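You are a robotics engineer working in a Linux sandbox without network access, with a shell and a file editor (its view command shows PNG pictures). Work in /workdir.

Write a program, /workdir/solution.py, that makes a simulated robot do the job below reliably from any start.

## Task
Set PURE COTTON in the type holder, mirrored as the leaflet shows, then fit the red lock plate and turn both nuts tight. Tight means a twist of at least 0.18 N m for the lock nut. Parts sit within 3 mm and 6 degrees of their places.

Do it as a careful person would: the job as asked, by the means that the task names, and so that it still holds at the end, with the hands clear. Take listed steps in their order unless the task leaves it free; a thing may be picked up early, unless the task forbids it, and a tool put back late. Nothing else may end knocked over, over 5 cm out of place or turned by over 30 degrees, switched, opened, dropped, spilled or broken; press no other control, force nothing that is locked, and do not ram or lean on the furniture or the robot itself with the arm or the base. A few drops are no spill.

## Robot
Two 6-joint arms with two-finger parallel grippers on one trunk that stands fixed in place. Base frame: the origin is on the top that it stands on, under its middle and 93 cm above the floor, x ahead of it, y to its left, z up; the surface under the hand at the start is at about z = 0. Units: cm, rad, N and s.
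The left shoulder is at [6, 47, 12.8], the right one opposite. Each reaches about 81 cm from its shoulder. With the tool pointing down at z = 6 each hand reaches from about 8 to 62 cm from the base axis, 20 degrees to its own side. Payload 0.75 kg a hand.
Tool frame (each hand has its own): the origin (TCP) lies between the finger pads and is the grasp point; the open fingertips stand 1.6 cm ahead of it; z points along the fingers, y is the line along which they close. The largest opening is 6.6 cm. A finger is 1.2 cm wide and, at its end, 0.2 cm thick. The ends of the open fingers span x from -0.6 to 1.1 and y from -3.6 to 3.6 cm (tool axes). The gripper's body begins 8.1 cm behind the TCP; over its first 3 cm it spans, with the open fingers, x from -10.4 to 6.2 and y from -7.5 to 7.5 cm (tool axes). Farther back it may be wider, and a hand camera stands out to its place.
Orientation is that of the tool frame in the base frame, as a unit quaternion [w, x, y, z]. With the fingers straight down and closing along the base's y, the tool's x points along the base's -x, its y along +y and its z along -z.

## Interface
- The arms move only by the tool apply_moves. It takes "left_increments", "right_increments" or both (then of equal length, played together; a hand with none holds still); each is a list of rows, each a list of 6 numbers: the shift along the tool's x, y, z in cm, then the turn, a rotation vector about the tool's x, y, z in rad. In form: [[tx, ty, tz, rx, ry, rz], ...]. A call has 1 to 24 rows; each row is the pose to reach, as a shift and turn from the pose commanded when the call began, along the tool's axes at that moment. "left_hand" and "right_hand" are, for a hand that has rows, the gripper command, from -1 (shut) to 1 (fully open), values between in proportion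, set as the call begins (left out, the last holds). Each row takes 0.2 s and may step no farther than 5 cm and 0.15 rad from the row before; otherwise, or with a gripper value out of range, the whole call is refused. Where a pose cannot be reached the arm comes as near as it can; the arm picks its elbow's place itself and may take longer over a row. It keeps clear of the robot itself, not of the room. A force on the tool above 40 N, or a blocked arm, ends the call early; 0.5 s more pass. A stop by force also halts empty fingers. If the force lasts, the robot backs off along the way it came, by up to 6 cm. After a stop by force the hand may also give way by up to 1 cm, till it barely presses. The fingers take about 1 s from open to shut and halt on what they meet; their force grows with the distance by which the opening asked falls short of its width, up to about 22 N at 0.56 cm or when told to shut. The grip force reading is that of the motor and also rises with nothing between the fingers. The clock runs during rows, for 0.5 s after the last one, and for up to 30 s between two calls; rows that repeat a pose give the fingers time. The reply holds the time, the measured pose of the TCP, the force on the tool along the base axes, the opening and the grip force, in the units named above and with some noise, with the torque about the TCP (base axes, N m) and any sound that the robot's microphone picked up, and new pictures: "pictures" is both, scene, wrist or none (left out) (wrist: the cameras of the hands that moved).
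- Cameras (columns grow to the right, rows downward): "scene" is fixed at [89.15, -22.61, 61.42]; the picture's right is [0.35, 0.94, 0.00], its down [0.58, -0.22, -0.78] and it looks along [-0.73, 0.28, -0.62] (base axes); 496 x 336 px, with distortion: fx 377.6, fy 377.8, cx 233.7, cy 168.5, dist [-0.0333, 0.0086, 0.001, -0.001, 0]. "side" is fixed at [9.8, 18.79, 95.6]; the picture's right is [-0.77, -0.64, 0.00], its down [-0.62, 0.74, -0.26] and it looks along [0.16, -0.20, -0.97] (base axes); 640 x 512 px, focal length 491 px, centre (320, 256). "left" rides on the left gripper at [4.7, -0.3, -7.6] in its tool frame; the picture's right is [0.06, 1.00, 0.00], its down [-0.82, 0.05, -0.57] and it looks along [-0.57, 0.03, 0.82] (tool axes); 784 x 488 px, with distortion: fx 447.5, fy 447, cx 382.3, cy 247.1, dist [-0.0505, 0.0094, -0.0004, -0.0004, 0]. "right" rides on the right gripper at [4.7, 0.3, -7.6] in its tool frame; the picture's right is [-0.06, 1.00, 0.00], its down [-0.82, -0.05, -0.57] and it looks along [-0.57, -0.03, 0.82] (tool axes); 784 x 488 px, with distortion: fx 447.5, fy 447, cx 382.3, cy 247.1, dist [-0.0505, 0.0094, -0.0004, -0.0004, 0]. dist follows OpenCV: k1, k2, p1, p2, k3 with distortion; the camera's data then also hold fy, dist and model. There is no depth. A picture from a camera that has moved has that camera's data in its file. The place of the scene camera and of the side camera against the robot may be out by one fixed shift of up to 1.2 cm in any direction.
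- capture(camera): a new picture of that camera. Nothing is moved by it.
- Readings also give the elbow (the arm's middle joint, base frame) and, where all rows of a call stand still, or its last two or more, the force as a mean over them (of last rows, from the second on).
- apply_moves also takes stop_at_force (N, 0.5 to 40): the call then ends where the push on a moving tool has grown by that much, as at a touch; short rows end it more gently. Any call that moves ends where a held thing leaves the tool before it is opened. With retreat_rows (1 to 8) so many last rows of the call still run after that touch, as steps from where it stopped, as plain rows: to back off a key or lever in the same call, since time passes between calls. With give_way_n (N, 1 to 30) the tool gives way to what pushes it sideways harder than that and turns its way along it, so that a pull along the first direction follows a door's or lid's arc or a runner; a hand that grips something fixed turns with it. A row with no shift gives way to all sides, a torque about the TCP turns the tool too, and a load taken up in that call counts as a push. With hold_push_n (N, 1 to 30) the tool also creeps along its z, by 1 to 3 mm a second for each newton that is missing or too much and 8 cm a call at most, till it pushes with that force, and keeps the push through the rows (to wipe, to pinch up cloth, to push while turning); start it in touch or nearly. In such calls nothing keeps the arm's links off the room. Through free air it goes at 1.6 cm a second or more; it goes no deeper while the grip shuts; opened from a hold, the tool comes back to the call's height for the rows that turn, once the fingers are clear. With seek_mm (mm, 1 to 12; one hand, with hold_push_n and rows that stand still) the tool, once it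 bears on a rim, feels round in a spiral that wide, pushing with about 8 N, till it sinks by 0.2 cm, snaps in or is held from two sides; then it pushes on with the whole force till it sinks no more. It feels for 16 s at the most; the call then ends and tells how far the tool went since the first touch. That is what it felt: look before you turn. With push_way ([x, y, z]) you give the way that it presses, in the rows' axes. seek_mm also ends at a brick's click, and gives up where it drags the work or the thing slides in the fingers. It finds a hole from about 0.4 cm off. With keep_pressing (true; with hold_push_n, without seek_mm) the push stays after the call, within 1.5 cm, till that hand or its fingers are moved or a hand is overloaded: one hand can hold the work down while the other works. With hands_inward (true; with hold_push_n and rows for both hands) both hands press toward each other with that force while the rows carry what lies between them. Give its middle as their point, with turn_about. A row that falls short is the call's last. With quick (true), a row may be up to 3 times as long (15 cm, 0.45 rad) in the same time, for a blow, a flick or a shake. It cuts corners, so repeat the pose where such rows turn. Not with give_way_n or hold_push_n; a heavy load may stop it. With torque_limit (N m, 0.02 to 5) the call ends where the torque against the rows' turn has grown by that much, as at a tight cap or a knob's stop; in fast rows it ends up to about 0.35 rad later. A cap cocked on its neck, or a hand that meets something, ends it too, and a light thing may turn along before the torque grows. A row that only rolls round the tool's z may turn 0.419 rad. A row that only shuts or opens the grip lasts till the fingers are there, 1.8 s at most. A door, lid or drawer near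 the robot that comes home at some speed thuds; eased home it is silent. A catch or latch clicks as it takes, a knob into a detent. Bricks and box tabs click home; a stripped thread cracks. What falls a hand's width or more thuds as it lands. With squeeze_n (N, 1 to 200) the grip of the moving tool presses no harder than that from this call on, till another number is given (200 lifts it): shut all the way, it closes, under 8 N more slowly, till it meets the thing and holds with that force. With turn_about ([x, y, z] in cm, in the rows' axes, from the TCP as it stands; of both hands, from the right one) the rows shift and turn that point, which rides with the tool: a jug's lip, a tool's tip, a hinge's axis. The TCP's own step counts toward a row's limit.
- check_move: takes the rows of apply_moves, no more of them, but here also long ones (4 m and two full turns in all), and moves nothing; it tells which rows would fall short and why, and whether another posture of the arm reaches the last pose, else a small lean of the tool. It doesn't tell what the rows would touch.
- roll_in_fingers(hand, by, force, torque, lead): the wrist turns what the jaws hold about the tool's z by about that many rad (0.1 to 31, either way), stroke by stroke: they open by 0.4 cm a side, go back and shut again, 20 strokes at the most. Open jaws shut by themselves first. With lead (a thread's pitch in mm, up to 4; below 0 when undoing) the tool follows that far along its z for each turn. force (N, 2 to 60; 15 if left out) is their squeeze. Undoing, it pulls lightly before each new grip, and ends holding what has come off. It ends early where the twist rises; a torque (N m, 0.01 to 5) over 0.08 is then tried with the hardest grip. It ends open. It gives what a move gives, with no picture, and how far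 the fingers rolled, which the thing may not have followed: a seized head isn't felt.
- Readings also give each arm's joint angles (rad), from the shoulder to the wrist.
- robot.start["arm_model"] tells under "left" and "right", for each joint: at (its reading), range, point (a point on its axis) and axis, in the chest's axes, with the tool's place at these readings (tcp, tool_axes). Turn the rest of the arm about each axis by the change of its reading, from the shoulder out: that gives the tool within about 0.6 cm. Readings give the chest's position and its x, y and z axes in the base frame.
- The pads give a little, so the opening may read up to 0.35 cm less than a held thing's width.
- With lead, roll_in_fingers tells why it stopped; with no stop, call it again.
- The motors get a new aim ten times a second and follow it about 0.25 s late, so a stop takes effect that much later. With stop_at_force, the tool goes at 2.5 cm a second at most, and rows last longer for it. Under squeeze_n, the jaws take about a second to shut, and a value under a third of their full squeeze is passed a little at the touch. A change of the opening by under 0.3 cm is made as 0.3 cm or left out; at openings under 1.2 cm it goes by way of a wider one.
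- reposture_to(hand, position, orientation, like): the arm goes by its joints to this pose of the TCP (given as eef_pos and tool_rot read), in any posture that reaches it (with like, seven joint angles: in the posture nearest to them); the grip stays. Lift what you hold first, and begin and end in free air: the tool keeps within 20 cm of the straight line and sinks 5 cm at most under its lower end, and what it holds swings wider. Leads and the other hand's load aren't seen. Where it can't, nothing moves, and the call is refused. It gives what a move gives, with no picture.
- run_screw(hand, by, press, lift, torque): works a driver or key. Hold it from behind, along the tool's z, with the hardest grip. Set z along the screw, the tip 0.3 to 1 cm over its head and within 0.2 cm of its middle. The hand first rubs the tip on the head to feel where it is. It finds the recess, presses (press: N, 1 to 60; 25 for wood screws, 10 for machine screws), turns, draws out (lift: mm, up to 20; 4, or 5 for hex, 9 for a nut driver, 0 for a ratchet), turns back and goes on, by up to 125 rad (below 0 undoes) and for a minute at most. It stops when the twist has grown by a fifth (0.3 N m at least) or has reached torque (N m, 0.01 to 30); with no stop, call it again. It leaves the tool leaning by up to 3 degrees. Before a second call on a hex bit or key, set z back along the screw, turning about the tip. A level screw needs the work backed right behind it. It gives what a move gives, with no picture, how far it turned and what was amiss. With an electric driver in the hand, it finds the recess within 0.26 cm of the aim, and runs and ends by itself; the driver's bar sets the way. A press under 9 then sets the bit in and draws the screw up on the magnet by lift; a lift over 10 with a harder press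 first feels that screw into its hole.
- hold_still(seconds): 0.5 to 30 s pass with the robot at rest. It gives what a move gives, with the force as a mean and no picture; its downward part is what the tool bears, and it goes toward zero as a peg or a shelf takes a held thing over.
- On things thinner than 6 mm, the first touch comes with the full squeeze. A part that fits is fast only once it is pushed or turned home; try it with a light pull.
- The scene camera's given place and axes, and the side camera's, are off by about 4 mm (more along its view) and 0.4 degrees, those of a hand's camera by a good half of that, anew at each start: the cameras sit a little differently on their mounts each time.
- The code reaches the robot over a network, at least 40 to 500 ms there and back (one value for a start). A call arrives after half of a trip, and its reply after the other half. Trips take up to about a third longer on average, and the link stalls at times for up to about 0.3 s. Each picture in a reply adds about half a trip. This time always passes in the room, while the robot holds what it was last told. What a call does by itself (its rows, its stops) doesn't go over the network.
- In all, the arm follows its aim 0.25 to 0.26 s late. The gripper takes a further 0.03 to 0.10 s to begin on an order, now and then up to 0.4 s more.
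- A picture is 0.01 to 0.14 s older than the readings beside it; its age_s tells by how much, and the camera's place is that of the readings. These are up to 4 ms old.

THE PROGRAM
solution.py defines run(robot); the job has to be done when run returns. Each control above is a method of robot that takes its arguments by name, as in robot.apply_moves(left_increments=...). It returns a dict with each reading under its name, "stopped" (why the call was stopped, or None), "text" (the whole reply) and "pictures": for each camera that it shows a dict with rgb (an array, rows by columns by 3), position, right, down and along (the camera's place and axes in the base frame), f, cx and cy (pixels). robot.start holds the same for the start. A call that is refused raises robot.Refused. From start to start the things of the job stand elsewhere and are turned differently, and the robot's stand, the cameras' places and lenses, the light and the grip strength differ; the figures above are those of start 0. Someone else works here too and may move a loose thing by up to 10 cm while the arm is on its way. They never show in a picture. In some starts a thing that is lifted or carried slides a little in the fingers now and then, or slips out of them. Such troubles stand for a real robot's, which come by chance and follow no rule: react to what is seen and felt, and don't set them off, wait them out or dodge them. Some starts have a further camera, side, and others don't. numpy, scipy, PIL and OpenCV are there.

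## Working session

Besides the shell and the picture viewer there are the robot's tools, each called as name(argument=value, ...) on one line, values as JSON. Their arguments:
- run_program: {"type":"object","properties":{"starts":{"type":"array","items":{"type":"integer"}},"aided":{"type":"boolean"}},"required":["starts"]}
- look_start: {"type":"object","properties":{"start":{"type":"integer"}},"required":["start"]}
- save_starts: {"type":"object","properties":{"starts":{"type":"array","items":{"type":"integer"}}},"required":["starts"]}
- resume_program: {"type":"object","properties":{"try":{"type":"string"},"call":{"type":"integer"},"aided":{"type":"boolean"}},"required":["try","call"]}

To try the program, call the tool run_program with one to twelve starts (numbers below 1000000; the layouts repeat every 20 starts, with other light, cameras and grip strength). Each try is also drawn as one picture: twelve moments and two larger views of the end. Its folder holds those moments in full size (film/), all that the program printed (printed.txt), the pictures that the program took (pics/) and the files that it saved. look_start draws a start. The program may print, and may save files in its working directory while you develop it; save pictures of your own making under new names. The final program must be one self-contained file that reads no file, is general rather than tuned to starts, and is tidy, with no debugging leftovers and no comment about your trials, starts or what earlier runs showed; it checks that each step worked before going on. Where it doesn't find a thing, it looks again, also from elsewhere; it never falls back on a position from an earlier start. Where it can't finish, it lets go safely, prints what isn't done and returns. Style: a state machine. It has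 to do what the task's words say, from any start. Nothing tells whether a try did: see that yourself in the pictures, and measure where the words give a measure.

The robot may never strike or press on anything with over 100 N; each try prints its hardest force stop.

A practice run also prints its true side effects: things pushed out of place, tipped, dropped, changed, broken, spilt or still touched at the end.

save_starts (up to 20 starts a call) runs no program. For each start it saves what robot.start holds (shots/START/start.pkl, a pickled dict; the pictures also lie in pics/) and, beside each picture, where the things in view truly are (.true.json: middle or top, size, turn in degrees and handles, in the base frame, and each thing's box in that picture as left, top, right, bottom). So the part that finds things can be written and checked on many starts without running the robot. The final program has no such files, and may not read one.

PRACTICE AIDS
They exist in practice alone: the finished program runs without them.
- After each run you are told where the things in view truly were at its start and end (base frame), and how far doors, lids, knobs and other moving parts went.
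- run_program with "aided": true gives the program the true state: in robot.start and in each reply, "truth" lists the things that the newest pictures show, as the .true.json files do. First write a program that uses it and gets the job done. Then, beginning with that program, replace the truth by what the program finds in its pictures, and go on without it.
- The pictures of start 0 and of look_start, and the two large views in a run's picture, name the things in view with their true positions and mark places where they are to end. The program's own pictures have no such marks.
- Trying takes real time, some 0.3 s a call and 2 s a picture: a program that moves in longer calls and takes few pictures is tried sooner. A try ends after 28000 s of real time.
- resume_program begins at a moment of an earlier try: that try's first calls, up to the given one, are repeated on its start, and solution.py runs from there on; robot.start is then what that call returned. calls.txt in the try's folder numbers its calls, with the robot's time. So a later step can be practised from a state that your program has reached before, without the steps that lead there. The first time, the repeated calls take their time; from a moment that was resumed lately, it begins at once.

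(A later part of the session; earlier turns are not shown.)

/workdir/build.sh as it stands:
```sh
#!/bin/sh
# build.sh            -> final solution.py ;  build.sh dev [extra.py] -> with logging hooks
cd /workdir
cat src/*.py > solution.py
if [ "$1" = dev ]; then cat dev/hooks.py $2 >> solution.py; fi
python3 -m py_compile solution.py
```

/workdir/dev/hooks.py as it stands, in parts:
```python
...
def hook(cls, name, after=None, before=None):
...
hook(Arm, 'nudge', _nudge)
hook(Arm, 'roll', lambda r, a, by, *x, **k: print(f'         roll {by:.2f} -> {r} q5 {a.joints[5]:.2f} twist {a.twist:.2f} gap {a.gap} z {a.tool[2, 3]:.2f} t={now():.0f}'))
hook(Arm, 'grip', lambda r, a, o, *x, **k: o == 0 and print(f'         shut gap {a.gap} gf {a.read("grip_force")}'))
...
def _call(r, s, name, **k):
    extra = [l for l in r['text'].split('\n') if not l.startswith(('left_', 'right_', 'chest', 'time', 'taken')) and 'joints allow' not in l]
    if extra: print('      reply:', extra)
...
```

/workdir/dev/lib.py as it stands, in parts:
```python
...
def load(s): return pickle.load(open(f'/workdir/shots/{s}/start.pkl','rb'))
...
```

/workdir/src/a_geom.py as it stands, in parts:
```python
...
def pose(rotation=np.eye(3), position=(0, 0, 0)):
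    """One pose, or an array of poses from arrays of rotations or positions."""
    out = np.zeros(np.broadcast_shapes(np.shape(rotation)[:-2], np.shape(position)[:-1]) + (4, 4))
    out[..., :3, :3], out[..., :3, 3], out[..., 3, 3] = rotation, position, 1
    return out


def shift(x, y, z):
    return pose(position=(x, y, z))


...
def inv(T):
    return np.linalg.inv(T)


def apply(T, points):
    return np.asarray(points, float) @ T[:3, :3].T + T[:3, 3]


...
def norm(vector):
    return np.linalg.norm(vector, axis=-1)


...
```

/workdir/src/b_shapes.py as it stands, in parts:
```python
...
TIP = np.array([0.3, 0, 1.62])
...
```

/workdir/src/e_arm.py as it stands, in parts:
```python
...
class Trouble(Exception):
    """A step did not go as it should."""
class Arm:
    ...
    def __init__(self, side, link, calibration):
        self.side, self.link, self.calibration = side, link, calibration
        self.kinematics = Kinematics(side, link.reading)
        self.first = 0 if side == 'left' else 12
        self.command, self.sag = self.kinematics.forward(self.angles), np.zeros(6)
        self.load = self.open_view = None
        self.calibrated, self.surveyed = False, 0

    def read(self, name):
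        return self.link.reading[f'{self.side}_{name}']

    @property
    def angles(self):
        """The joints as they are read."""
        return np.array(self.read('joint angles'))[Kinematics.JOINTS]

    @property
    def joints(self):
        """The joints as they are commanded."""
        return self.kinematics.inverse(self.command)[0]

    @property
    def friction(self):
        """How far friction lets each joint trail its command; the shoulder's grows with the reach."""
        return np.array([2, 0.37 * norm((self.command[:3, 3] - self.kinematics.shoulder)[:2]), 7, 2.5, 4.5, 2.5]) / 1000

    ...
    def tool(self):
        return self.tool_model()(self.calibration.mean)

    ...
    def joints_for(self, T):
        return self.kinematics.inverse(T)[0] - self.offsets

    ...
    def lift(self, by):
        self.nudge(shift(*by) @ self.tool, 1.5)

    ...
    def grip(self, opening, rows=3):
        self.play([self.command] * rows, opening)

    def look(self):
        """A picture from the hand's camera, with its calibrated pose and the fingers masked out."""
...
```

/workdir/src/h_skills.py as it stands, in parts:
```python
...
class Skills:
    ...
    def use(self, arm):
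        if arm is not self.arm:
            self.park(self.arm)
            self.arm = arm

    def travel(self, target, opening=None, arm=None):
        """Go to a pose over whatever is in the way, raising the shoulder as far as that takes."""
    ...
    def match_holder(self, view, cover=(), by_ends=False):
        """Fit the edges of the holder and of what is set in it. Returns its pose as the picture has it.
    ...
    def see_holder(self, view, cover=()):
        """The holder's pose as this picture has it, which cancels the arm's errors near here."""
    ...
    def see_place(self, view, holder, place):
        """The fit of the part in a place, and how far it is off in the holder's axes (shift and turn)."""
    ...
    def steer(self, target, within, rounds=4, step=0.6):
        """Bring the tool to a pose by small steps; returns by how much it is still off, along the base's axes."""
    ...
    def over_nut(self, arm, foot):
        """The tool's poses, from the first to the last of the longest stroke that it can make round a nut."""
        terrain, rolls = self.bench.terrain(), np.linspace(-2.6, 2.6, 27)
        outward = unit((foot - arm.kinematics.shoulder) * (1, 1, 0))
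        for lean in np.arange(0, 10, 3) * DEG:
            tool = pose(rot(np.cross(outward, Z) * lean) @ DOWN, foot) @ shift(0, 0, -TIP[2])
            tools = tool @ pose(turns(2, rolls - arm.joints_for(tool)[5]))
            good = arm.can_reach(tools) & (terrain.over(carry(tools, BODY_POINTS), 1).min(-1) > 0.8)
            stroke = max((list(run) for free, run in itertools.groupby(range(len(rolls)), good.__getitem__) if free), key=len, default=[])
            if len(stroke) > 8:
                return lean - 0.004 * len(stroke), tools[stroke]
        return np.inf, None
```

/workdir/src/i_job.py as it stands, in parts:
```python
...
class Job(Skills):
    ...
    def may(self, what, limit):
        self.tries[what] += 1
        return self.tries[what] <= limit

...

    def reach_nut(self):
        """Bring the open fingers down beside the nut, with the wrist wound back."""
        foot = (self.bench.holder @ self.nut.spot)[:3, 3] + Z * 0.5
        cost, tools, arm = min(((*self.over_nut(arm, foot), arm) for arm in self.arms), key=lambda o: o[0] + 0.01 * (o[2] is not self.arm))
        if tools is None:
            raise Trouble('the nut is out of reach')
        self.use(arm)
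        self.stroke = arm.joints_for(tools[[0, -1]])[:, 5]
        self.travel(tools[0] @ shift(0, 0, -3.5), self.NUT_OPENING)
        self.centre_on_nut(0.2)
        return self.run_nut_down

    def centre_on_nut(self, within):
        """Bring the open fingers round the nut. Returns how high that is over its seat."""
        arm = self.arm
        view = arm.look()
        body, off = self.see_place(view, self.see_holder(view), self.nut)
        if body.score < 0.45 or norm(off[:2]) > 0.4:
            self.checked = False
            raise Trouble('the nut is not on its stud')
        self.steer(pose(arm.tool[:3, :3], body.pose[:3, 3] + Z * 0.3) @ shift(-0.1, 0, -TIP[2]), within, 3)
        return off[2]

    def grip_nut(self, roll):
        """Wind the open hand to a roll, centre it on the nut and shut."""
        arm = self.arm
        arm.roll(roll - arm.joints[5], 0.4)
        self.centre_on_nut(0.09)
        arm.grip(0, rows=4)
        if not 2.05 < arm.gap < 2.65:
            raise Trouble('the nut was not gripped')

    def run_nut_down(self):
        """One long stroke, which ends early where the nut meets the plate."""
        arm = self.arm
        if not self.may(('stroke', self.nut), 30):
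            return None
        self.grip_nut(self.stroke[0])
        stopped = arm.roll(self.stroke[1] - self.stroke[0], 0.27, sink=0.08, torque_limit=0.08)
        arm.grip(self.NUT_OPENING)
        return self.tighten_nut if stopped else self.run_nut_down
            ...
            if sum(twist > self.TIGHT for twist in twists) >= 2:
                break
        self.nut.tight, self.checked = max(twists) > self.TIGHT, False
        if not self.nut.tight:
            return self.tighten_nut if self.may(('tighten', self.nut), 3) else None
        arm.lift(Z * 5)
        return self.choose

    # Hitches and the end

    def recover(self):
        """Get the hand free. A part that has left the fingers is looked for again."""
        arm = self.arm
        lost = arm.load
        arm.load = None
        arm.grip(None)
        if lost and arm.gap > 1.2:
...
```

```bash
cd /workdir && python3 - <<'E'
p='src/i_job.py'; s=open(p).read()
def sub(a,b):
    global s
    assert s.count(a)==1,(s.count(a),a); s=s.replace(a,b)
a=s.index("    def reach_nut("); b=s.index("    # Hitches and the end")
s=s[:a]+'''    def reach_nut(self):
        """Bring the open fingers down beside the nut, with the wrist wound back."""
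        foot = (self.bench.holder @ self.nut.spot)[:3, 3] + Z * 0.5
        cost, tools, arm = min(((*self.over_nut(arm, foot), arm) for arm in self.arms), key=lambda o: o[0] + 0.01 * (o[2] is not self.arm))
        if tools is None:
            raise Trouble('the nut is out of reach')
        self.use(arm)
        self.stroke = arm.hand_of * arm.joints_for(tools[[0, -1]])[:, 5]
        self.travel(tools[0] @ shift(0, 0, -3.5), self.NUT_OPENING)
        self.centre_on_nut(1.3, 0.2)
        return self.run_nut_down

    def centre_on_nut(self, over, within):
        """Bring the tips of the open fingers round the nut, so far over its foot. Returns how high that is over its seat."""
        arm = self.arm
        view = arm.look()
        holder = self.see_holder(view)
        body, off = self.see_place(view, holder, self.nut)
        if body.score < 0.45 or norm(off[:2]) > 0.4:
            self.checked = False
            raise Trouble('the nut is not on its stud')
        foot = np.r_[body.pose[:2, 3], (holder @ self.nut.spot)[2, 3] + np.clip(off[2], 0, 0.6)]
        self.steer(pose(arm.tool[:3, :3], foot + Z * over) @ shift(0, 0, -TIP[2]), within, 3)
        return off[2]

    def grip_nut(self, roll):
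        """Wind the open hand to a roll, centre it on the nut and shut."""
        arm = self.arm
        arm.roll(roll - arm.rolled, 0.4)
        height = self.centre_on_nut(0.45, 0.08)
        arm.grip(0, rows=4)
        if not 2.05 < arm.gap < 2.65:
            raise Trouble('the nut was not gripped')
        return height

    def run_nut_down(self):
        """One long stroke, which ends early where the nut meets the plate."""
        arm = self.arm
        if not self.may(('stroke', self.nut), 30):
            return None
        self.grip_nut(self.stroke[0])
        stopped = arm.roll(self.stroke[1] - self.stroke[0], 0.27, torque_limit=0.08)
        arm.grip(self.NUT_OPENING)
        return self.tighten_nut if stopped else self.run_nut_down

    def tighten_nut(self):
        """Short strokes with new grips, till the nut withstands the twist that is asked for."""
        arm, twists = self.arm, []
        roll = np.clip(arm.rolled - 0.4, self.stroke[0], self.stroke[1] - 0.9)
        for n in range(6):
            self.grip_nut(roll + 0.15 * (n % 3))
            arm.roll(0.41, 0.41)
            twists.append(arm.twist)
            arm.grip(self.NUT_OPENING)
            if max(twists) < 0.1:
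                return self.run_nut_down
            if sum(twist > self.TIGHT for twist in twists) >= 2:
                break
        self.nut.tight, self.checked = max(twists) > self.TIGHT, False
        if not self.nut.tight:
            return self.tighten_nut if self.may(('tighten', self.nut), 3) else None
        arm.lift(Z * 5)
        return self.choose

'''+s[b:]
open(p,'w').write(s)
p='src/e_arm.py'; s=open(p).read()
sub("self.first = 0 if side == 'left' else 12\n","self.first, self.hand_of = (0, -1) if side == 'left' else (12, 1)\n")
sub("""    @property
    def friction(self):""","""    @property
    def rolled(self):
        \"\"\"How far the last joint has turned about the tool's z.\"\"\"
        return self.hand_of * self.joints[5]

    @property
    def friction(self):""")
open(p,'w').write(s)
p='src/h_skills.py'; s=open(p).read()
sub("rolls - arm.joints_for(tool)[5]","rolls - arm.hand_of * arm.joints_for(tool)[5]")
open(p,'w').write(s)
E
cat > dev/notypes.py <<'E'
_lp = list_places
def list_places():
    P = _lp()[-3:]; P[0].after = []; return P
E
cat dev/notypes.py - > dev/x3.py <<'E'
def _axis(r, s):
    a = s.arm
    for roll in (-1.3, 0, 1.3, 2.6, 0.6, -2.6):
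        a.roll(roll - a.rolled, 0.4); v = a.look()
        m = s.match_holder(v); body, off = s.see_place(v, m.holder, s.nut)
        print('   AXIS', roll, 'nut in tool', apply(inv(a.tool), body.pose[:3, 3]), 'in base', body.pose[:3, 3], 'stud', (m.holder @ s.nut.spot)[:3, 3], 'tool', apply(a.tool, (0, 0, 1.6)))
hook(Job, 'reach_nut', _axis)
E
./build.sh dev dev/x3.py
```

```text
(no output)
```

run_program(starts=[18], aided=true)

```text
start 18: the program ran to its end; ended at 753 s after 387 calls; force stops 0; side effects: none; picture: runs/019_start18/film.png
truly, at the start (base frame, cm): type holder middle [35.9, -2.3, 2.7], turned 85.0 degrees; diamond type middle [39.8, 10.5, 2.3], turned 116.0 degrees; letter e type middle [37.5, -21.3, 2.3], turned 170.0 degrees; letter r type middle [18.6, 18.6, 0.9], turned 23.0 degrees; letter u type middle [44.7, -18.1, 2.3], turned 157.0 degrees; letter p type middle [18.6, -0.7, 0.9], turned 114.0 degrees; diamond type middle [22.4, -15.4, 2.3], turned -46.0 degrees; letter n type middle [23.7, 4.8, 2.3], turned -125.0 degrees; letter o type middle [44.0, -10.2, 2.3], turned -127.0 degrees; letter t type middle [51.7, 0.4, 2.3], turned 70.0 degrees; letter t type middle [30.0, 14.7, 2.3], turned 168.0 degrees; letter o type middle [48.5, -15.1, 2.3], turned -15.0 degrees; letter c type middle [43.8, 19.0, 2.3], turned 19.0 degrees; lock plate middle [50.5, 6.3, 1.6], turned -88.0 degrees; lock nut middle [23.7, 15.3, 1.8], turned -97.0 degrees; lock nut middle [53.1, 15.1, 1.8], turned 94.0 degrees
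truly, at the end (base frame, cm): type holder middle [35.4, -1.0, 2.7], turned 87.0 degrees; diamond type middle [39.8, 10.5, 2.3], turned 116.0 degrees; letter e type middle [37.5, -21.3, 2.3], turned 170.0 degrees; letter r type middle [18.6, 18.6, 0.9], turned 23.0 degrees; letter u type middle [44.7, -18.1, 2.3], turned 157.0 degrees; letter p type middle [18.6, -0.7, 0.9], turned 114.0 degrees; diamond type middle [22.4, -15.4, 2.3], turned -46.0 degrees; letter n type middle [23.7, 4.8, 2.3], turned -125.0 degrees; letter o type middle [44.0, -10.2, 2.3], turned -127.0 degrees; letter t type middle [51.7, 0.4, 2.3], turned 70.0 degrees; letter t type middle [30.0, 14.7, 2.3], turned 168.0 degrees; letter o type middle [48.5, -15.1, 2.3], turned -15.0 degrees; letter c type middle [43.8, 19.0, 2.3], turned 19.0 degrees; lock plate middle [35.7, 5.1, 2.5], turned 87.0 degrees; lock nut middle [33.0, 6.3, 3.6], turned -148.0 degrees; lock nut middle [38.6, 6.0, 3.6], turned 152.0 degrees
 [-0.04  0.1  -0.08] rot [0.13 0.09 0.06] sag [ 9. -1. -1.] F [-0.15  1.09 -2.3 ] gap 4.76 t=711
         nudge miss [0.04 0.09 0.06] rot [ 0.26 -0.09  0.12] sag [ 8. -2.  2.] F [ 4.65  3.41 -4.  ] gap 4.76 t=712
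         nudge miss [ 0.1   0.02 -0.  ] rot [ 0.04 -0.25  0.02] sag [ 8. -1.  5.] F [-3.37 -0.75  0.3 ] gap 4.76 t=714
         shut gap 2.37 gf 29.4
      reply: ['stopped in row 7 (left hand): the torque grew by the amount asked; the commanded pose is now the measured one']
         roll 5.20 -> stopped in row 7 (left hand): the torque grew by the amount asked; the commanded pose is now the measured one q5 1.20 twist -0.14 gap 2.37 z 5.19 t=718
tighten_nut t=720 cpu=22 left
         roll -0.40 -> None q5 1.60 twist -0.03 gap 4.76 z 5.19 t=722
   look #86 left t=722
      holder 0.79 off [ 0.08  0.06 -0.    0.32 -0.25 -0.31] at [34.85 -1.27] 87.1 true [35.3, -0.9] 87.0
      place lock nut 0.70 n81 off [-0.03  0.01  0.08 -1.64 -0.71 -0.02]
         shut gap 2.39 gf 29.5
         roll 0.41 -> None q5 1.19 twist 0.38 gap 2.35 z 5.19 t=726
         roll -0.26 -> None q5 1.45 twist 0.00 gap 4.85 z 5.22 t=729
   look #87 left t=729
      holder 0.79 off [-0.05  0.01  0.06  0.13  0.09 -0.3 ] at [34.84 -1.32] 86.8 true [35.3, -0.9] 87.0
      place lock nut 0.74 n81 off [-0.03  0.01  0.09 -1.78 -0.95  0.  ]
         nudge miss [ 0.   -0.13 -0.03] rot [-0.14  0.18  0.  ] sag [ 8. -1.  2.] F [-4.83 -4.98  0.2 ] gap 4.85 t=731
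         nudge miss [0.04 0.08 0.03] rot [ 0.14 -0.18  0.06] sag [ 8. -1.  5.] F [-2.88 -2.26 -1.  ] gap 4.85 t=732
         nudge miss [-0.18 -0.08  0.07] rot [-0.37  0.51  0.06] sag [ 7. -1. -2.] F [-10.41  -7.39   1.4 ] gap 4.85 t=734
         shut gap 2.37 gf 29.0
         roll 0.41 -> None q5 1.04 twist 0.35 gap 2.37 z 5.29 t=737
         nudge miss [ 0.09 -0.05 -0.4 ] rot [ 0.31 -0.41 -0.11] sag [12. -1. -1.] F [-9.36 -6.33 -0.5 ] gap 4.76 t=741
check_holder t=741 cpu=22 left
   look #88 left t=745
      holder 0.92 off [-0.06 -0.03  0.01 -0.01 -0.14 -0.28] at [34.87 -1.38] 86.5 true [35.4, -1.0] 87.0
   look #89 left t=748
      holder 0.89 off [-0.05 -0.01  0.06 -0.18  0.26  0.04] at [34.88 -1.43] 86.6 true [35.4, -1.0] 87.0
      place lock plate 0.89 n163 off [-0.01 -0.01  0.05  0.38  0.96  0.11]
      place lock nut 0.95 n64 off [ 0.28  0.18 -0.53  0.4  -0.91  0.  ]
      place lock nut 0.91 n83 off [ 0.06 -0.02 -0.1  -0.08 -0.04 -0.  ]
finish t=748 cpu=23 left
The type is set, the plate is fitted and both nuts are tight.
```

```bash
cd /workdir; sed -i 's/ -> {r} q5/ -> {r and r[:17]} q5/' dev/hooks.py; sed -i "s/and 'joints allow' not in l\]/and 'joints allow' not in l and 'torque grew' not in l]/" dev/hooks.py; awk '/^reach_nut/{f=1} f' runs/019_start18/printed.txt | grep -v "reply:\|look #" | sed 's/(left hand): the torque.*one//; s/ rot \[.*//' | cut -c1-150 | head -150
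```

```text
reach_nut t=210 cpu=10 left
      holder 0.81 off [ 0.04 -0.03  0.11  0.07  0.07 -0.16] at [35.49 -2.66] 85.2 true [35.9, -2.3] 85.0
      place lock nut 0.82 n81 off [-0.02  0.04  0.62  2.48 -1.02  0.02]
         nudge miss [ 0.04 -0.03 -0.21]
         nudge miss [ 0.13  0.03 -0.52]
         nudge miss [-0.08  0.01  0.15]
         roll 1.31 -> None q5 1.30 twist 0.07 gap 4.76 z 6.78 t=229
      holder 0.68 off [-0.02 -0.27  0.14 -0.74  0.07  0.48] at [35.76 -2.69] 85.7 true [35.9, -2.3] 85.0
      place lock nut 0.74 n82 off [-0.05  0.14  0.51  1.57  0.69 -0.  ]
   AXIS -1.3 nut in tool [-0.11 -0.04  3.09] in base [38.92  4.24  3.7 ] stud [39.07  4.28  3.19] tool [38.79  4.25  5.18]
         roll 1.30 -> None q5 -0.00 twist 0.04 gap 4.76 z 6.84 t=231
      holder 0.79 off [-0.08  0.1   0.06 -0.1  -0.21 -0.21] at [35.39 -2.73] 85.0 true [35.9, -2.3] 85.0
      place lock nut 0.75 n82 off [ 0.07  0.07  0.88 -0.78  0.18 -0.  ]
   AXIS 0 nut in tool [0.08 0.05 2.86] in base [38.73  4.27  3.98] stud [38.8   4.19  3.11] tool [38.73  4.19  5.24]
         roll 1.30 -> None q5 -1.30 twist 0.07 gap 4.76 z 6.90 t=233
      holder 0.80 off [-0.13  0.11  0.04  0.03  0.05 -0.1 ] at [35.38 -2.78] 85.1 true [35.9, -2.3] 85.0
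      place lock nut 0.73 n81 off [-0.04  0.06  0.65  2.18  1.52 -0.  ]
   AXIS 1.3 nut in tool [-0.   -0.14  3.2 ] in base [38.72  4.13  3.7 ] stud [38.78  4.16  3.05] tool [38.81  4.08  5.3 ]
         roll 1.30 -> None q5 -2.60 twist -0.00 gap 4.76 z 6.73 t=236
      holder 0.86 off [-0.08  0.13  0.06  0.04  0.03 -0.07] at [35.36 -2.73] 85.2 true [35.9, -2.3] 85.0
      place lock nut 0.80 n81 off [0.01 0.01 0.64 1.02 0.5  0.  ]
   AXIS 2.6 nut in tool [-0.09 -0.09  3.02] in base [38.75  4.22  3.71] stud [38.76  4.21  3.07] tool [38.78  4.12  5.13]
         roll -2.00 -> None q5 -0.60 twist -0.02 gap 4.76 z 6.80 t=238
      holder 0.75 off [-0.12  0.09  0.14  0.13 -0.08 -0.21] at [35.4  -2.77] 85.0 true [35.9, -2.3] 85.0
      place lock nut 0.72 n81 off [ 0.03  0.02  0.81 -0.45  1.88 -0.  ]
   AXIS 0.6 nut in tool [ 0.05 -0.02  2.83] in base [38.8   4.19  3.97] stud [38.81  4.16  3.16] tool [38.81  4.15  5.2 ]
         roll -3.20 -> None q5 2.60 twist 0.01 gap 4.76 z 6.80 t=241
      holder 0.73 off [-0.06  0.08  0.18  0.17  0.22 -0.05] at [35.41 -2.71] 85.2 true [35.9, -2.3] 85.0
      place lock nut 0.80 n81 off [-0.01  0.04  0.6   2.18 -1.34  0.  ]
   AXIS -2.6 nut in tool [-0.13  0.01  3.04] in base [38.77  4.23  3.77] stud [38.81  4.23  3.16] tool [38.77  4.13  5.2 ]
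run_nut_down t=241 cpu=12 left
         roll -0.00 -> None q5 2.60 twist -0.05 gap 4.76 z 6.80 t=243
      holder 0.76 off [-0.03  0.08  0.12  0.07 -0.53 -0.03] at [35.41 -2.68] 85.2 true [35.9, -2.3] 85.0
      place lock nut 0.80 n81 off [-0.    0.03  0.56  2.14 -1.15  0.01]
         nudge miss [-0.09  0.03  0.07]
         nudge miss [0.09 0.03 0.06]
         nudge miss [-0.05 -0.    0.  ]
         shut gap 2.35 gf 29.6
         roll 5.20 -> None q5 -2.61 twist 0.09 gap 2.35 z 6.02 t=257
run_nut_down t=258 cpu=12 left
         roll -5.21 -> None q5 2.60 twist -0.01 gap 4.83 z 6.02 t=262
      holder 0.73 off [-0.03  0.01  0.13 -0.18 -0.4   0.2 ] at [35.4  -2.71] 85.4 true [35.9, -2.3] 85.0
      place lock nut 0.76 n81 off [ 0.01  0.02  0.48  0.33 -2.11  0.  ]
         nudge miss [-0.09 -0.02  0.2 ]
         nudge miss [ 0.11  0.01 -0.19]
         nudge miss [ 0.08 -0.02  0.  ]
         shut gap 2.37 gf 29.4
         roll 5.20 -> None q5 -2.60 twist 0.06 gap 2.35 z 5.77 t=278
run_nut_down t=280 cpu=12 left
         roll -5.20 -> None q5 2.60 twist -0.05 gap 4.83 z 5.80 t=284
      holder 0.76 off [ 0.07  0.06  0.13  0.21 -0.15  0.15] at [35.34 -2.64] 85.5 true [35.8, -2.3] 86.0
      place lock nut 0.79 n81 off [ 0.02  0.05  0.49  2.05 -1.26 -0.  ]
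         nudge miss [-0.04  0.04 -0.35]
         nudge miss [-0.01  0.07  0.05]
         shut gap 2.35 gf 29.1
         roll 5.20 -> None q5 -2.60 twist 0.06 gap 2.35 z 5.65 t=295
run_nut_down t=297 cpu=12 left
         roll -5.20 -> None q5 2.60 twist -0.04 gap 4.83 z 5.97 t=301
      holder 0.76 off [ 0.02  0.02  0.15  0.23 -0.06  0.54] at [35.32 -2.62] 86.1 true [35.8, -2.2] 86.0
      place lock nut 0.82 n81 off [-0.    0.03  0.44  1.56 -1.37  0.03]
         nudge miss [-0.07 -0.06  0.01]
         nudge miss [-0.02  0.02 -0.06]
         shut gap 2.37 gf 28.7
         roll 5.20 -> None q5 -2.60 twist 0.07 gap 2.35 z 5.58 t=314
run_nut_down t=316 cpu=13 left
         roll -5.20 -> None q5 2.60 twist -0.05 gap 4.83 z 5.63 t=320
      holder 0.75 off [0.07 0.04 0.14 0.19 0.03 0.23] at [35.29 -2.55] 86.3 true [35.7, -2.2] 86.0
      place lock nut 0.81 n81 off [-0.    0.04  0.35  1.46 -1.3   0.03]
         shut gap 2.35 gf 28.9
         roll 5.20 -> None q5 -2.60 twist 0.11 gap 2.32 z 5.57 t=331
run_nut_down t=333 cpu=13 left
         roll -5.20 -> None q5 2.60 twist -0.06 gap 4.83 z 5.69 t=337
      holder 0.77 off [ 0.04  0.08  0.06  0.08 -0.42  0.18] at [35.22 -2.5 ] 86.5 true [35.7, -2.1] 87.0
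      place lock nut 0.79 n81 off [ 0.    0.01  0.2   1.53 -1.43  0.02]
         nudge miss [-0.03 -0.04 -0.08]
         shut gap 2.35 gf 28.6
         roll 5.20 -> None q5 -2.60 twist 0.09 gap 2.35 z 5.27 t=348
run_nut_down t=350 cpu=13 left
         roll -5.20 -> None q5 2.60 twist -0.06 gap 4.83 z 5.38 t=354
      holder 0.75 off [0.02 0.01 0.16 0.1  0.12 0.3 ] at [35.2  -2.48] 86.8 true [35.6, -2.1] 87.0
      place lock nut 0.79 n81 off [-0.01  0.    0.17 -0.81  1.24 -0.02]
         shut gap 2.35 gf 28.6
         roll 5.20 -> None q5 -2.60 twist 0.08 gap 2.32 z 5.32 t=362
run_nut_down t=364 cpu=13 left
         roll -5.20 -> None q5 2.60 twist -0.01 gap 4.83 z 5.42 t=367
      holder 0.75 off [ 0.07  0.02  0.13  0.18 -0.08  0.17] at [35.19 -2.41] 87.0 true [35.6, -2.1] 87.0
      place lock nut 0.79 n81 off [-0.    0.04  0.09  1.77 -1.11  0.01]
         nudge miss [ 0.13 -0.05  0.03]
         nudge miss [-0.01  0.09  0.26]
         nudge miss [ 0.04 -0.06 -0.07]
         shut gap 2.35 gf 29.0
         roll 5.20 -> stopped in row 21  q5 -2.42 twist -0.31 gap 2.35 z 5.29 t=384
tighten_nut t=386 cpu=13 left
         roll -0.72 -> None q5 -1.70 twist -0.04 gap 4.83 z 5.23 t=387
      holder 0.85 off [-0.01  0.06  0.    0.16 -0.4   0.01] at [35.12 -2.41] 87.0 true [35.6, -2.0] 87.0
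      place lock nut 0.74 n81 off [-0.    0.07  0.02  1.29  1.25  0.  ]
         nudge miss [-0.08  0.06  0.08]
         nudge miss [0.11 0.09 0.1 ]
         nudge miss [-0.02  0.05  0.35]
         shut gap 2.39 gf 29.0
         roll 0.41 -> None q5 -2.11 twist 0.38 gap 2.37 z 5.42 t=396
         roll -0.26 -> None q5 -1.85 twist -0.03 gap 4.76 z 5.47 t=398
      holder 0.77 off [-0.07  0.01  0.07  0.32  0.06  0.31] at [35.11 -2.48] 87.3 true [35.6, -2.0] 87.0
      place lock nut 0.77 n81 off [ 0.01  0.05  0.06  1.75 -0.13 -0.01]
         nudge miss [ 0.03 -0.09  0.11]
         nudge miss [-0.02  0.06  0.17]
         nudge miss [-0.    0.08 -0.33]
         shut gap 2.37 gf 29.1
         roll 0.41 -> None q5 -2.26 twist 0.13 gap 2.35 z 4.87 t=407
         roll -0.26 -> None q5 -2.00 twist 0.00 gap 4.85 z 4.87 t=410
      holder 0.85 off [ 0.14  0.11  0.02  0.43 -0.11  0.4 ] at [35.01 -2.33] 87.7 true [35.5, -2.0] 88.0
      place lock nut 0.80 n81 off [ 0.    0.06  0.05  1.76 -1.29 -0.02]
         nudge miss [-0.12 -0.01 -0.02]
         nudge miss [-0.23 -0.07  0.08]
         nudge miss [ 0.11  0.18 -0.36]
         shut gap 2.35 gf 29.3
         roll 0.41 -> None q5 -2.42 twist 0.11 gap 2.35 z 4.85 t=418
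         roll -0.72 -> None q5 -1.70 twist -0.07 gap 4.83 z 4.98 t=422
      holder 0.84 off [ 0.19  0.05  0.04  0.16 -0.4   0.34] at [34.97 -2.15] 88.0 true [35.4, -1.8] 88.0
      place lock nut 0.75 n81 off [-0.02  0.04  0.04  0.52  2.16  0.02]
         nudge miss [-0.   -0.05  0.3 ]
         nudge miss [-0.02 -0.06  0.15]
         shut gap 2.39 gf 28.8
         roll 0.41 -> None q5 -2.11 twist 0.33 gap 2.35 z 5.19 t=428
         nudge miss [-0.03  0.03 -0.16]
approach t=432 cpu=14 left
   left lock nut@[24.81 14.44  1.77]y-0t0 -> place tooltilt 0 open 4.5 cost 1.1
      searched 0.84 n82 moved [-0.02 -0.03 -0.11 -0.01  0.01  0.  ]
      confirm lock nut@[23.18 14.83  1.56]y0t0
approach t=436 cpu=15 left
   left lock nut@[23.18 14.83  1.56]y0t0 -> place tooltilt 0 open 4.5 cost 0.4
      searched 0.73 n81 moved [ 0.01  0.01  0.04 -0.02  0.01 -0.  ]
      confirm lock nut@[23.28 14.88  1.84]y-0t0
pick t=438 cpu=15 left
         nudge miss [0.01 0.08 0.14]
         nudge miss [-0.28  0.04  0.14]
         nudge miss [ 0.15 -0.06 -0.13]
         nudge miss [-0.02 -0.06  0.13]
         shut gap 2.32 gf 29.1
         nudge miss [ 0.12  0.19 -0.52]
set_part t=450 cpu=15 left
      load 0.73 n51 vs plan [-0.02 -0.06 -0.12 -3.11  0.05 -0.  ] gap 2.32
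      holder 0.78 off [-0.04  0.01  0.08 -0.21  0.25  0.33] at [34.95 -2.18] 88.3 true [35.4, -1.8] 88.0
         nudge miss [ 0.09 -0.24 -0.07]
         nudge miss [-0.21 -0.07 -0.03]
      load 0.81 n53 vs plan [-0.02 -0.1  -0.2  -3.88 -0.33  0.01] gap 2.32
      holder 0.76 off [-0.05 -0.03  0.03 -0.3  -0.19  0.14] at [34.98 -2.23] 88.5 true [35.4, -1.8] 88.0
         nudge miss [ 0.25 -0.1   0.02]
         nudge miss [-0.12 -0.    0.26]
         nudge miss [-0.05 -0.    0.08]
```

```bash
cd /workdir/dev && cat > t38.py <<'E'
from exp import *
import sys
M=pickle.load(open(f'/workdir/runs/{sys.argv[1]}/moves.pkl','rb'))
np.set_printoptions(formatter={'float':lambda x:'%5.0f'%x})
prev={}; D=[]
for m in M:
    p=prev.get(m['side']); R=m['rows']; prev[m['side']]=m
    if p is not None and 4<=len(R)<=8 and np.allclose(R[-2],R[-3]) and not np.allclose(R[-1],R[-2]):
        need=R[-2]-R[0]; got=m['q']-p['q']; D.append((m['t'],need,got,p['q']-p['cmd'],p['q']-R[0],m['q']-R[-2],m['q']-R[-1]))
print(len(D))
for j in (0,1,2,3,4):
    A=np.array([[d[k][j] for k in range(1,7)] for d in D])*1000
    print('joint',j)
    for lo,hi in((-99,-20),(-20,-10),(-10,-6),(-6,-3),(-3,-1.5),(-1.5,1.5),(1.5,3),(3,6),(6,10),(10,20),(20,99)):
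        g=(A[:,0]>lo)&(A[:,0]<=hi)
        if g.sum()>2: print('  need %4.0f..%4.0f n%3d  over %5.1f +- %4.1f   e_edge %5.1f +- %4.1f'%(lo,hi,g.sum(),(A[g,1]-A[g,0]).mean(),(A[g,1]-A[g,0]).std(),A[g,4].mean(),A[g,4].std()))
for d in D[-45:-10]: print('%4.0f'%d[0],'need',d[1][[0,1,2,4]]*1000,'got',d[2][[0,1,2,4]]*1000,'e0',d[4][[0,1,2,4]]*1000,'e1',d[5][[0,1,2,4]]*1000)
E
python3 t38.py 019_start18
```

```text
132
joint 0
  need   -6..  -3 n 10  over  -0.0 +-  2.2   e_edge   6.6 +-  6.7
  need   -3..  -2 n 14  over   0.6 +-  1.7   e_edge   3.9 +-  2.3
  need   -2..   2 n 78  over   0.1 +-  1.1   e_edge   1.3 +-  2.7
  need    2..   3 n 20  over  -0.5 +-  1.4   e_edge  -1.0 +-  3.7
  need    3..   6 n  6  over  -0.3 +-  2.6   e_edge  -0.7 +-  3.3
joint 1
  need  -99.. -20 n 14  over   9.9 +-  9.3   e_edge  35.4 +-  7.2
  need  -10..  -6 n  5  over   4.9 +-  1.7   e_edge  38.6 +-  6.2
  need   -6..  -3 n 16  over   1.9 +-  2.5   e_edge  34.4 +-  6.9
  need   -3..  -2 n  9  over   0.5 +-  2.0   e_edge  27.3 +-  3.8
  need   -2..   2 n 21  over  -0.5 +-  0.9   e_edge   7.7 +-  6.7
  need    2..   3 n  6  over  -1.6 +-  0.8   e_edge  -5.9 +-  1.6
  need    3..   6 n 22  over  -2.2 +-  5.0   e_edge -12.0 +-  9.3
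  need    6..  10 n 18  over  -1.9 +-  4.6   e_edge -10.5 +-  4.9
  need   10..  20 n 12  over  -0.1 +-  5.1   e_edge  -7.4 +-  8.0
  need   20..  99 n  7  over  -2.0 +-  5.0   e_edge  -9.5 +-  4.9
joint 2
  need  -99.. -20 n 11  over   3.1 +-  7.5   e_edge  -1.9 +- 10.8
  need  -20.. -10 n  3  over  -2.9 +-  4.9   e_edge  -0.7 +-  2.4
  need  -10..  -6 n  8  over  -0.4 +-  4.3   e_edge   4.2 +-  6.2
  need   -6..  -3 n  9  over  -1.2 +-  4.6   e_edge  -2.2 +-  7.2
  need   -3..  -2 n 10  over   0.3 +-  1.9   e_edge  -2.0 +-  3.4
  need   -2..   2 n 13  over  -0.6 +-  2.6   e_edge  -6.6 +-  8.3
  need    3..   6 n 19  over   2.3 +-  4.3   e_edge -12.9 +-  6.7
  need    6..  10 n 20  over  -0.9 +-  5.4   e_edge -13.3 +-  5.8
  need   10..  20 n 14  over  -0.3 +-  8.7   e_edge -16.6 +-  6.8
  need   20..  99 n 19  over  -3.2 +-  9.6   e_edge -20.1 +-  9.2
joint 3
  need  -20.. -10 n  3  over  -1.0 +-  1.8   e_edge   0.7 +-  1.8
  need   -6..  -3 n  3  over  -1.8 +-  1.5   e_edge  -0.2 +-  2.9
  need   -3..  -2 n  9  over   0.4 +-  1.9   e_edge   2.7 +-  3.8
  need   -2..   2 n 85  over   0.2 +-  1.5   e_edge  -2.0 +-  2.4
  need    2..   3 n 14  over   0.7 +-  2.3   e_edge  -3.8 +-  3.3
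  need    3..   6 n 11  over   0.2 +-  2.4   e_edge  -6.1 +-  2.2
  need    6..  10 n  4  over  -0.7 +-  2.2   e_edge  -7.4 +-  1.3
joint 4
  need  -99.. -20 n 24  over   2.7 +-  5.3   e_edge  11.9 +-  6.5
  need  -20.. -10 n 17  over   1.7 +-  4.4   e_edge  11.1 +-  5.5
  need  -10..  -6 n 10  over  -1.1 +-  7.3   e_edge   9.7 +-  4.8
  need   -6..  -3 n 19  over  -3.2 +-  4.7   e_edge   7.4 +-  5.7
  need   -3..  -2 n  9  over  -3.9 +-  3.4   e_edge   4.5 +-  4.5
  need   -2..   2 n  9  over   0.0 +-  3.0   e_edge   3.8 +-  2.9
  need    2..   3 n  8  over   0.8 +-  3.1   e_edge   3.0 +-  3.1
  need    3..   6 n 10  over   3.6 +-  2.5   e_edge   3.9 +-  4.3
  need    6..  10 n  8  over   2.9 +-  4.4   e_edge  -1.0 +-  4.3
 485 need [   -1     1    -2    -1] got [   -2     0    -2    -2] e0 [    5    -0    -0     9] e1 [    4    -2     0     7]
 486 need [    0     8    12   -17] got [    0    14     2   -10] e0 [    3   -12   -12    12] e1 [    3    -7   -22    19]
 490 need [    0   -38   -88   126] got [    0   -33   -85   122] e0 [    3    29    -5     8] e1 [    3    34    -2     4]
 495 need [    2    13    76   -92] got [    0    19    68   -89] e0 [    2    -9   -17    14] e1 [    0    -3   -24    17]
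 497 need [    2    -5     9    -5] got [    2    -2     9   -10] e0 [    1    32   -22    16] e1 [    1    35   -22    11]
 499 need [    1    10    -5     5] got [    3     4    -2     9] e0 [    1    -2    -8     4] e1 [    3    -9    -4     8]
 500 need [   -2     6    -3    -4] got [    0     0     0    -7] e0 [    4    -7    -5    16] e1 [    6   -13    -2    13]
 502 need [   -2     4    -7     8] got [   -3     5    -7    10] e0 [    5   -11    -3     5] e1 [    4   -10    -3     6]
 503 need [    1    -1     1    -3] got [    0     0     0    -9] e0 [    2    11   -12    15] e1 [    1    12   -13     9]
 505 need [    1     7    13   -14] got [    0     5     7    -8] e0 [    2   -10   -17    11] e1 [    0   -12   -24    17]
 507 need [    1     4     9   -10] got [    2    -2     5    -7] e0 [    1   -12   -22    15] e1 [    1   -18   -26    18]
 508 need [   -1     6     4    -3] got [    0    -5     7    -7] e0 [    3   -16   -25    17] e1 [    3   -27   -22    14]
 510 need [   -1    11    -3     4] got [   -2     7   -10    10] e0 [    3   -23    -8     6] e1 [    2   -27   -15    12]
 514 need [    0   -38   -89   127] got [    0   -15   -72   117] e0 [    2    11   -13    10] e1 [    2    34     3     0]
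 521 need [   -4     9    10   -18] got [   -4     7     9   -14] e0 [    4    -2   -28    17] e1 [    4    -4   -29    21]
 525 need [    4   -46   -89   136] got [    7   -28  -105   134] e0 [   -0    35   -15    11] e1 [    3    53   -31     9]
 530 need [   -5    14    83   -82] got [   -7    10    89   -84] e0 [    6     6   -40    19] e1 [    5     2   -34    16]
 532 need [    2    11     5   -16] got [    1     6    11   -17] e0 [    2     3   -36    17] e1 [    1    -2   -30    16]
 534 need [    1    29    24   -53] got [    0    27    22   -51] e0 [    2    -0   -32    17] e1 [    1    -3   -34    19]
 538 need [    0   -42   -63   106] got [   -2   -34   -58   103] e0 [    2    36   -19     9] e1 [    0    44   -14     7]
 543 need [   24     8    86  -102] got [   25    11    89   -98] e0 [   -2   -12   -25    12] e1 [   -1    -9   -21    16]
 544 need [   -1    -3    -3    -4] got [    1     0     0    -9] e0 [    2    26    -8    15] e1 [    4    28    -5    10]
 546 need [   -2    -0    21   -28] got [    0     0    23   -26] e0 [    4    12   -20    11] e1 [    6    13   -19    14]
 548 need [   -2     0    -1    -4] got [   -5    -2     0    -5] e0 [    5     8   -10    13] e1 [    3     6   -10    12]
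 550 need [    3     1    -2     4] got [    2     2     2     2] e0 [    0     1    -6     3] e1 [   -1     2    -2     1]
 551 need [    1     1    -2    -3] got [    2     0    -2     0] e0 [    1     3    -5    10] e1 [    2     2    -5    13]
 553 need [   -1     8    10   -19] got [    0     5    16   -23] e0 [    3   -10   -16    13] e1 [    4   -13   -10     9]
 557 need [    0   -44   -81   125] got [    0   -35   -82   124] e0 [    3    25     2     1] e1 [    3    34     1    -0]
 571 need [   -4    28    47   -75] got [   -5    29    44   -77] e0 [    5   -14   -12     9] e1 [    4   -13   -16     7]
 590 need [    0     6    20   -26] got [    0    10    19   -21] e0 [    3   -13   -15     8] e1 [    3    -9   -15    13]
 592 need [    0    -2     3    -9] got [    0    -2     9   -14] e0 [    3    20   -15    11] e1 [    3    20    -9     7]
 593 need [    0    -2    -8     9] got [    1     0    -7    10] e0 [    3    20     3    -1] e1 [    3    22     4    -0]
 611 need [   -4    -4     7    -3] got [   -2     0     2    -6] e0 [    5    28   -10    10] e1 [    7    32   -15     7]
 612 need [   -2    -3     6     2] got [   -2    -5     7     2] e0 [    6    31   -14     1] e1 [    6    29   -13     2]
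 630 need [   -2    -0     0    -0] got [    0     0     0     0] e0 [    6    12    -6     4] e1 [    8    12    -7     4]
```

```bash
cd /workdir && awk '/^set_part/{f=1} /^release/{f=0; print "--"} f' runs/016_start10/printed.txt | grep -v "look #\|^set_part\|load 0" | sed 's/ rot \[[^]]*\]//; s/ lag \[[^]]*\]//; s/off \[.*true/true/' | cut -c1-110 | head -100
```

```text
      holder 0.80 true [29.0, -4.4] -90.0
         nudge miss [-0.03  0.06 -0.  ] F [-5.09  2.13  4.4 ] gap 2.12 t=101
      holder 0.83 true [29.0, -4.4] -90.0
         nudge miss [-0.02 -0.04 -0.03] F [-0.69  1.1   3.4 ] gap 2.12 t=102
         nudge miss [-0.01 -0.05 -0.08] F [ 0.1 -0.   3.2] gap 2.12 t=104
         nudge miss [-0.   -0.09 -0.23] F [-4.09  1.33  2.4 ] gap 2.12 t=105
         nudge miss [-0.01 -0.07 -0.37] F [-7.39  2.25  2.8 ] gap 2.12 t=106
         nudge miss [-0.12 -0.04  0.35] F [-4.99  1.73  3.9 ] gap 2.12 t=107
         nudge miss [0.   0.06 0.02] F [-5.59  2.23  2.7 ] gap 2.12 t=108
         nudge miss [ 0.38  0.08 -0.31] F [18.75 -7.62 -0.9 ] gap 2.12 t=109
         nudge miss [ 0.06  0.   -0.29] F [17.46 -5.91 -1.3 ] gap 2.12 t=110
      holder 0.76 true [29.0, -4.4] -90.0
--
      holder 0.79 true [29.0, -4.4] -90.0
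         nudge miss [ 0.   -0.05  0.37] F [8.52 4.76 2.2 ] gap 2.12 t=142
         nudge miss [-0.09 -0.11  0.35] F [-7.32 -3.46 -1.7 ] gap 2.12 t=143
      holder 0.78 true [29.0, -4.4] -90.0
         nudge miss [ 0.19 -0.07  0.29] F [-2.2  -0.49  2.  ] gap 2.12 t=145
         nudge miss [0.18 0.04 0.07] F [4.61 1.58 3.5 ] gap 2.12 t=146
         nudge miss [-0.03 -0.03 -0.19] F [-0.7 -1.   0.4] gap 2.12 t=147
         nudge miss [-0.18 -0.02 -0.3 ] F [-10.92  -4.36  -1.1 ] gap 2.12 t=148
         nudge miss [0.08 0.08 0.45] F [-1.3 -0.2  3.3] gap 2.12 t=150
         nudge miss [ 0.17 -0.01  0.05] F [3.31 1.59 3.4 ] gap 2.12 t=151
         nudge miss [ 0.36 -0.05 -0.2 ] F [16.72  5.64  7.8 ] gap 2.12 t=152
         nudge miss [ 0.21 -0.05 -0.2 ] F [13.32  4.55  5.5 ] gap 2.12 t=153
         nudge miss [ 0.06 -0.03 -0.21] F [20.42  5.53  7.  ] gap 2.12 t=154
      holder 0.72 true [29.0, -4.4] -90.0
--
      holder 0.82 true [29.0, -4.4] -90.0
         nudge miss [ 0.35  0.08 -0.42] F [12.57 -5.28 -0.3 ] gap 1.99 t=235
         nudge miss [ 0.12 -0.   -0.63] F [17.05 -7.91 -2.2 ] gap 1.99 t=236
      holder 0.77 true [29.0, -4.4] -90.0
         nudge miss [-0.14 -0.03  0.12] F [17.72 -9.84 -3.6 ] gap 1.99 t=238
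         nudge miss [-0.07 -0.02  0.03] F [ 4.09 -1.33  1.5 ] gap 1.99 t=239
         nudge miss [-0.13 -0.05 -0.22] F [-8.46  4.67  1.6 ] gap 1.99 t=240
         nudge miss [-0.06  0.03 -0.25] F [-9.37  4.08  1.9 ] gap 1.99 t=241
         nudge miss [ 0.    0.05 -0.01] F [-8.86  5.07  1.6 ] gap 1.99 t=243
         nudge miss [0.27 0.04 0.11] F [18.62 -9.75 -2.5 ] gap 1.99 t=244
         nudge miss [-0.06 -0.06  0.13] F [ 18.42 -10.05  -3.1 ] gap 1.99 t=245
         nudge miss [-0.12  0.08  0.12] F [12.55 -6.   -1.3 ] gap 1.99 t=246
         nudge miss [-0.12  0.04  0.32] F [-4.48  2.54  4.1 ] gap 1.99 t=247
         nudge miss [ 0.01 -0.   -0.08] F [-11.15   5.69   9.2 ] gap 1.99 t=248
      holder 0.75 true [29.0, -4.4] -90.0
--
      holder 0.82 true [29.0, -4.4] -90.0
         nudge miss [0.02 0.03 0.24] F [-9.59  5.12  1.  ] gap 2.1 t=285
         nudge miss [-0.01  0.04  0.17] F [-7.79  3.62  2.5 ] gap 2.1 t=286
      holder 0.84 true [29.0, -4.4] -90.0
         nudge miss [-0.12  0.01  0.43] F [-5.99  3.12  3.  ] gap 2.1 t=288
         nudge miss [ 0.06 -0.07  0.05] F [ 9.19 -3.62 -0.2 ] gap 2.1 t=289
         nudge miss [ 0.06 -0.08 -0.02] F [ 6.59 -3.22  1.4 ] gap 2.1 t=290
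         nudge miss [ 0.11 -0.17 -0.16] F [10.49 -5.13 -1.4 ] gap 2.1 t=291
         nudge miss [-0.13  0.06  0.25] F [ 5.69 -3.51  1.5 ] gap 2.1 t=292
         nudge miss [-0.15  0.06  0.07] F [-4.6   1.71  3.8 ] gap 2.1 t=294
         nudge miss [ 0.39  0.01 -0.11] F [16.58 -7.44  0.6 ] gap 2.1 t=295
         nudge miss [ 0.1   0.06 -0.09] F [15.49 -5.74  3.6 ] gap 2.1 t=296
         nudge miss [ 0.09  0.06 -0.09] F [ 9.09 -3.52  6.8 ] gap 2.1 t=297
         nudge miss [-0.18  0.14  0.12] F [-4.19  3.21 12.7 ] gap 2.1 t=298
         nudge miss [-0.16  0.14  0.12] F [-8.88  6.02 12.8 ] gap 2.1 t=299
      holder 0.73 true [29.1, -4.1] -90.0
--
      holder 0.80 true [29.1, -4.1] -90.0
         nudge miss [-0.07  0.01  0.06] F [-4.1  2.1  4.9] gap 2.1 t=437
      holder 0.80 true [29.1, -4.1] -90.0
         nudge miss [-0.06 -0.06 -0.06] F [-5.    1.81  3.5 ] gap 2.1 t=439
         nudge miss [ 0.03 -0.27 -0.3 ] F [17.89 -8.82 -1.8 ] gap 2.1 t=440
         nudge miss [-0.09 -0.01 -0.38] F [-7.4   3.11  4.3 ] gap 2.1 t=441
         nudge miss [ 0.14 -0.05 -0.41] F [18.69 -9.62 -2.2 ] gap 2.1 t=442
         nudge miss [-0.03  0.04  0.12] F [10.09 -5.21  1.2 ] gap 2.1 t=443
         nudge miss [ 0.14  0.02 -0.12] F [13.99 -6.41 -0.7 ] gap 2.1 t=444
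         nudge miss [ 0.14  0.02 -0.13] F [ 8.2  -3.31  3.3 ] gap 2.1 t=445
         nudge miss [ 0.12  0.03 -0.12] F [ 26.39 -12.23  -0.6 ] gap 2.1 t=446
      holder 0.77 true [29.1, -4.0] -90.0
--
      holder 0.77 true [29.1, -4.0] -90.0
         nudge miss [-0.15  0.01  0.03] F [2.91 2.29 3.  ] gap 2.1 t=476
      holder 0.79 true [29.1, -4.0] -90.0
         nudge miss [-0.26 -0.08 -0.39] F [-12.9   -5.09  -0.8 ] gap 2.1 t=478
         nudge miss [ 0.02  0.04 -0.49] F [-18.61 -10.29  -2.4 ] gap 2.1 t=479
         nudge miss [ 0.22  0.01 -0.6 ] F [5.2 3.4 2.8] gap 2.1 t=481
         nudge miss [ 0.11  0.03 -0.69] F [ 1.6  1.2 -0.6] gap 2.1 t=482
         nudge miss [0.09 0.01 0.03] F [7.2  4.49 1.1 ] gap 2.1 t=483
         nudge miss [ 0.11 -0.04 -0.31] F [21.61 11.28  4.2 ] gap 2.1 t=484
         nudge miss [ 0.1  -0.04 -0.31] F [18.61  9.29  0.9 ] gap 2.1 t=485
         nudge miss [ 0.03 -0.05 -0.29] F [ 8.2   3.69 -2.6 ] gap 2.1 t=486
      holder 0.76 true [29.1, -4.0] -90.0
--
      holder 0.84 true [29.1, -4.0] -90.0
         nudge miss [-0.11  0.01 -0.06] F [-3.3   1.81  4.1 ] gap 2.12 t=516
      holder 0.83 true [29.1, -4.0] -90.0
         nudge miss [-0.06 -0.11 -0.13] F [-2.6  1.3  4.4] gap 2.12 t=518
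         nudge miss [ 0.02 -0.02 -0.36] F [-6.1   2.81  2.4 ] gap 2.12 t=519
         nudge miss [0.01 0.01 0.21] F [-5.    2.41  3.6 ] gap 2.12 t=520
         nudge miss [0.04 0.04 0.07] F [-4.2   2.41  4.3 ] gap 2.12 t=521
         nudge miss [ 0.35 -0.02 -0.23] F [16.49 -8.03 -1.1 ] gap 2.12 t=522
         nudge miss [ 0.07  0.04 -0.23] F [17.38 -8.63  0.5 ] gap 2.12 t=523
         nudge miss [-0.04  0.05 -0.24] F [14.19 -6.93 -1.1 ] gap 2.12 t=524
      holder 0.82 true [29.1, -4.0] -90.0
--
      holder 0.78 true [29.1, -4.0] -90.0
```

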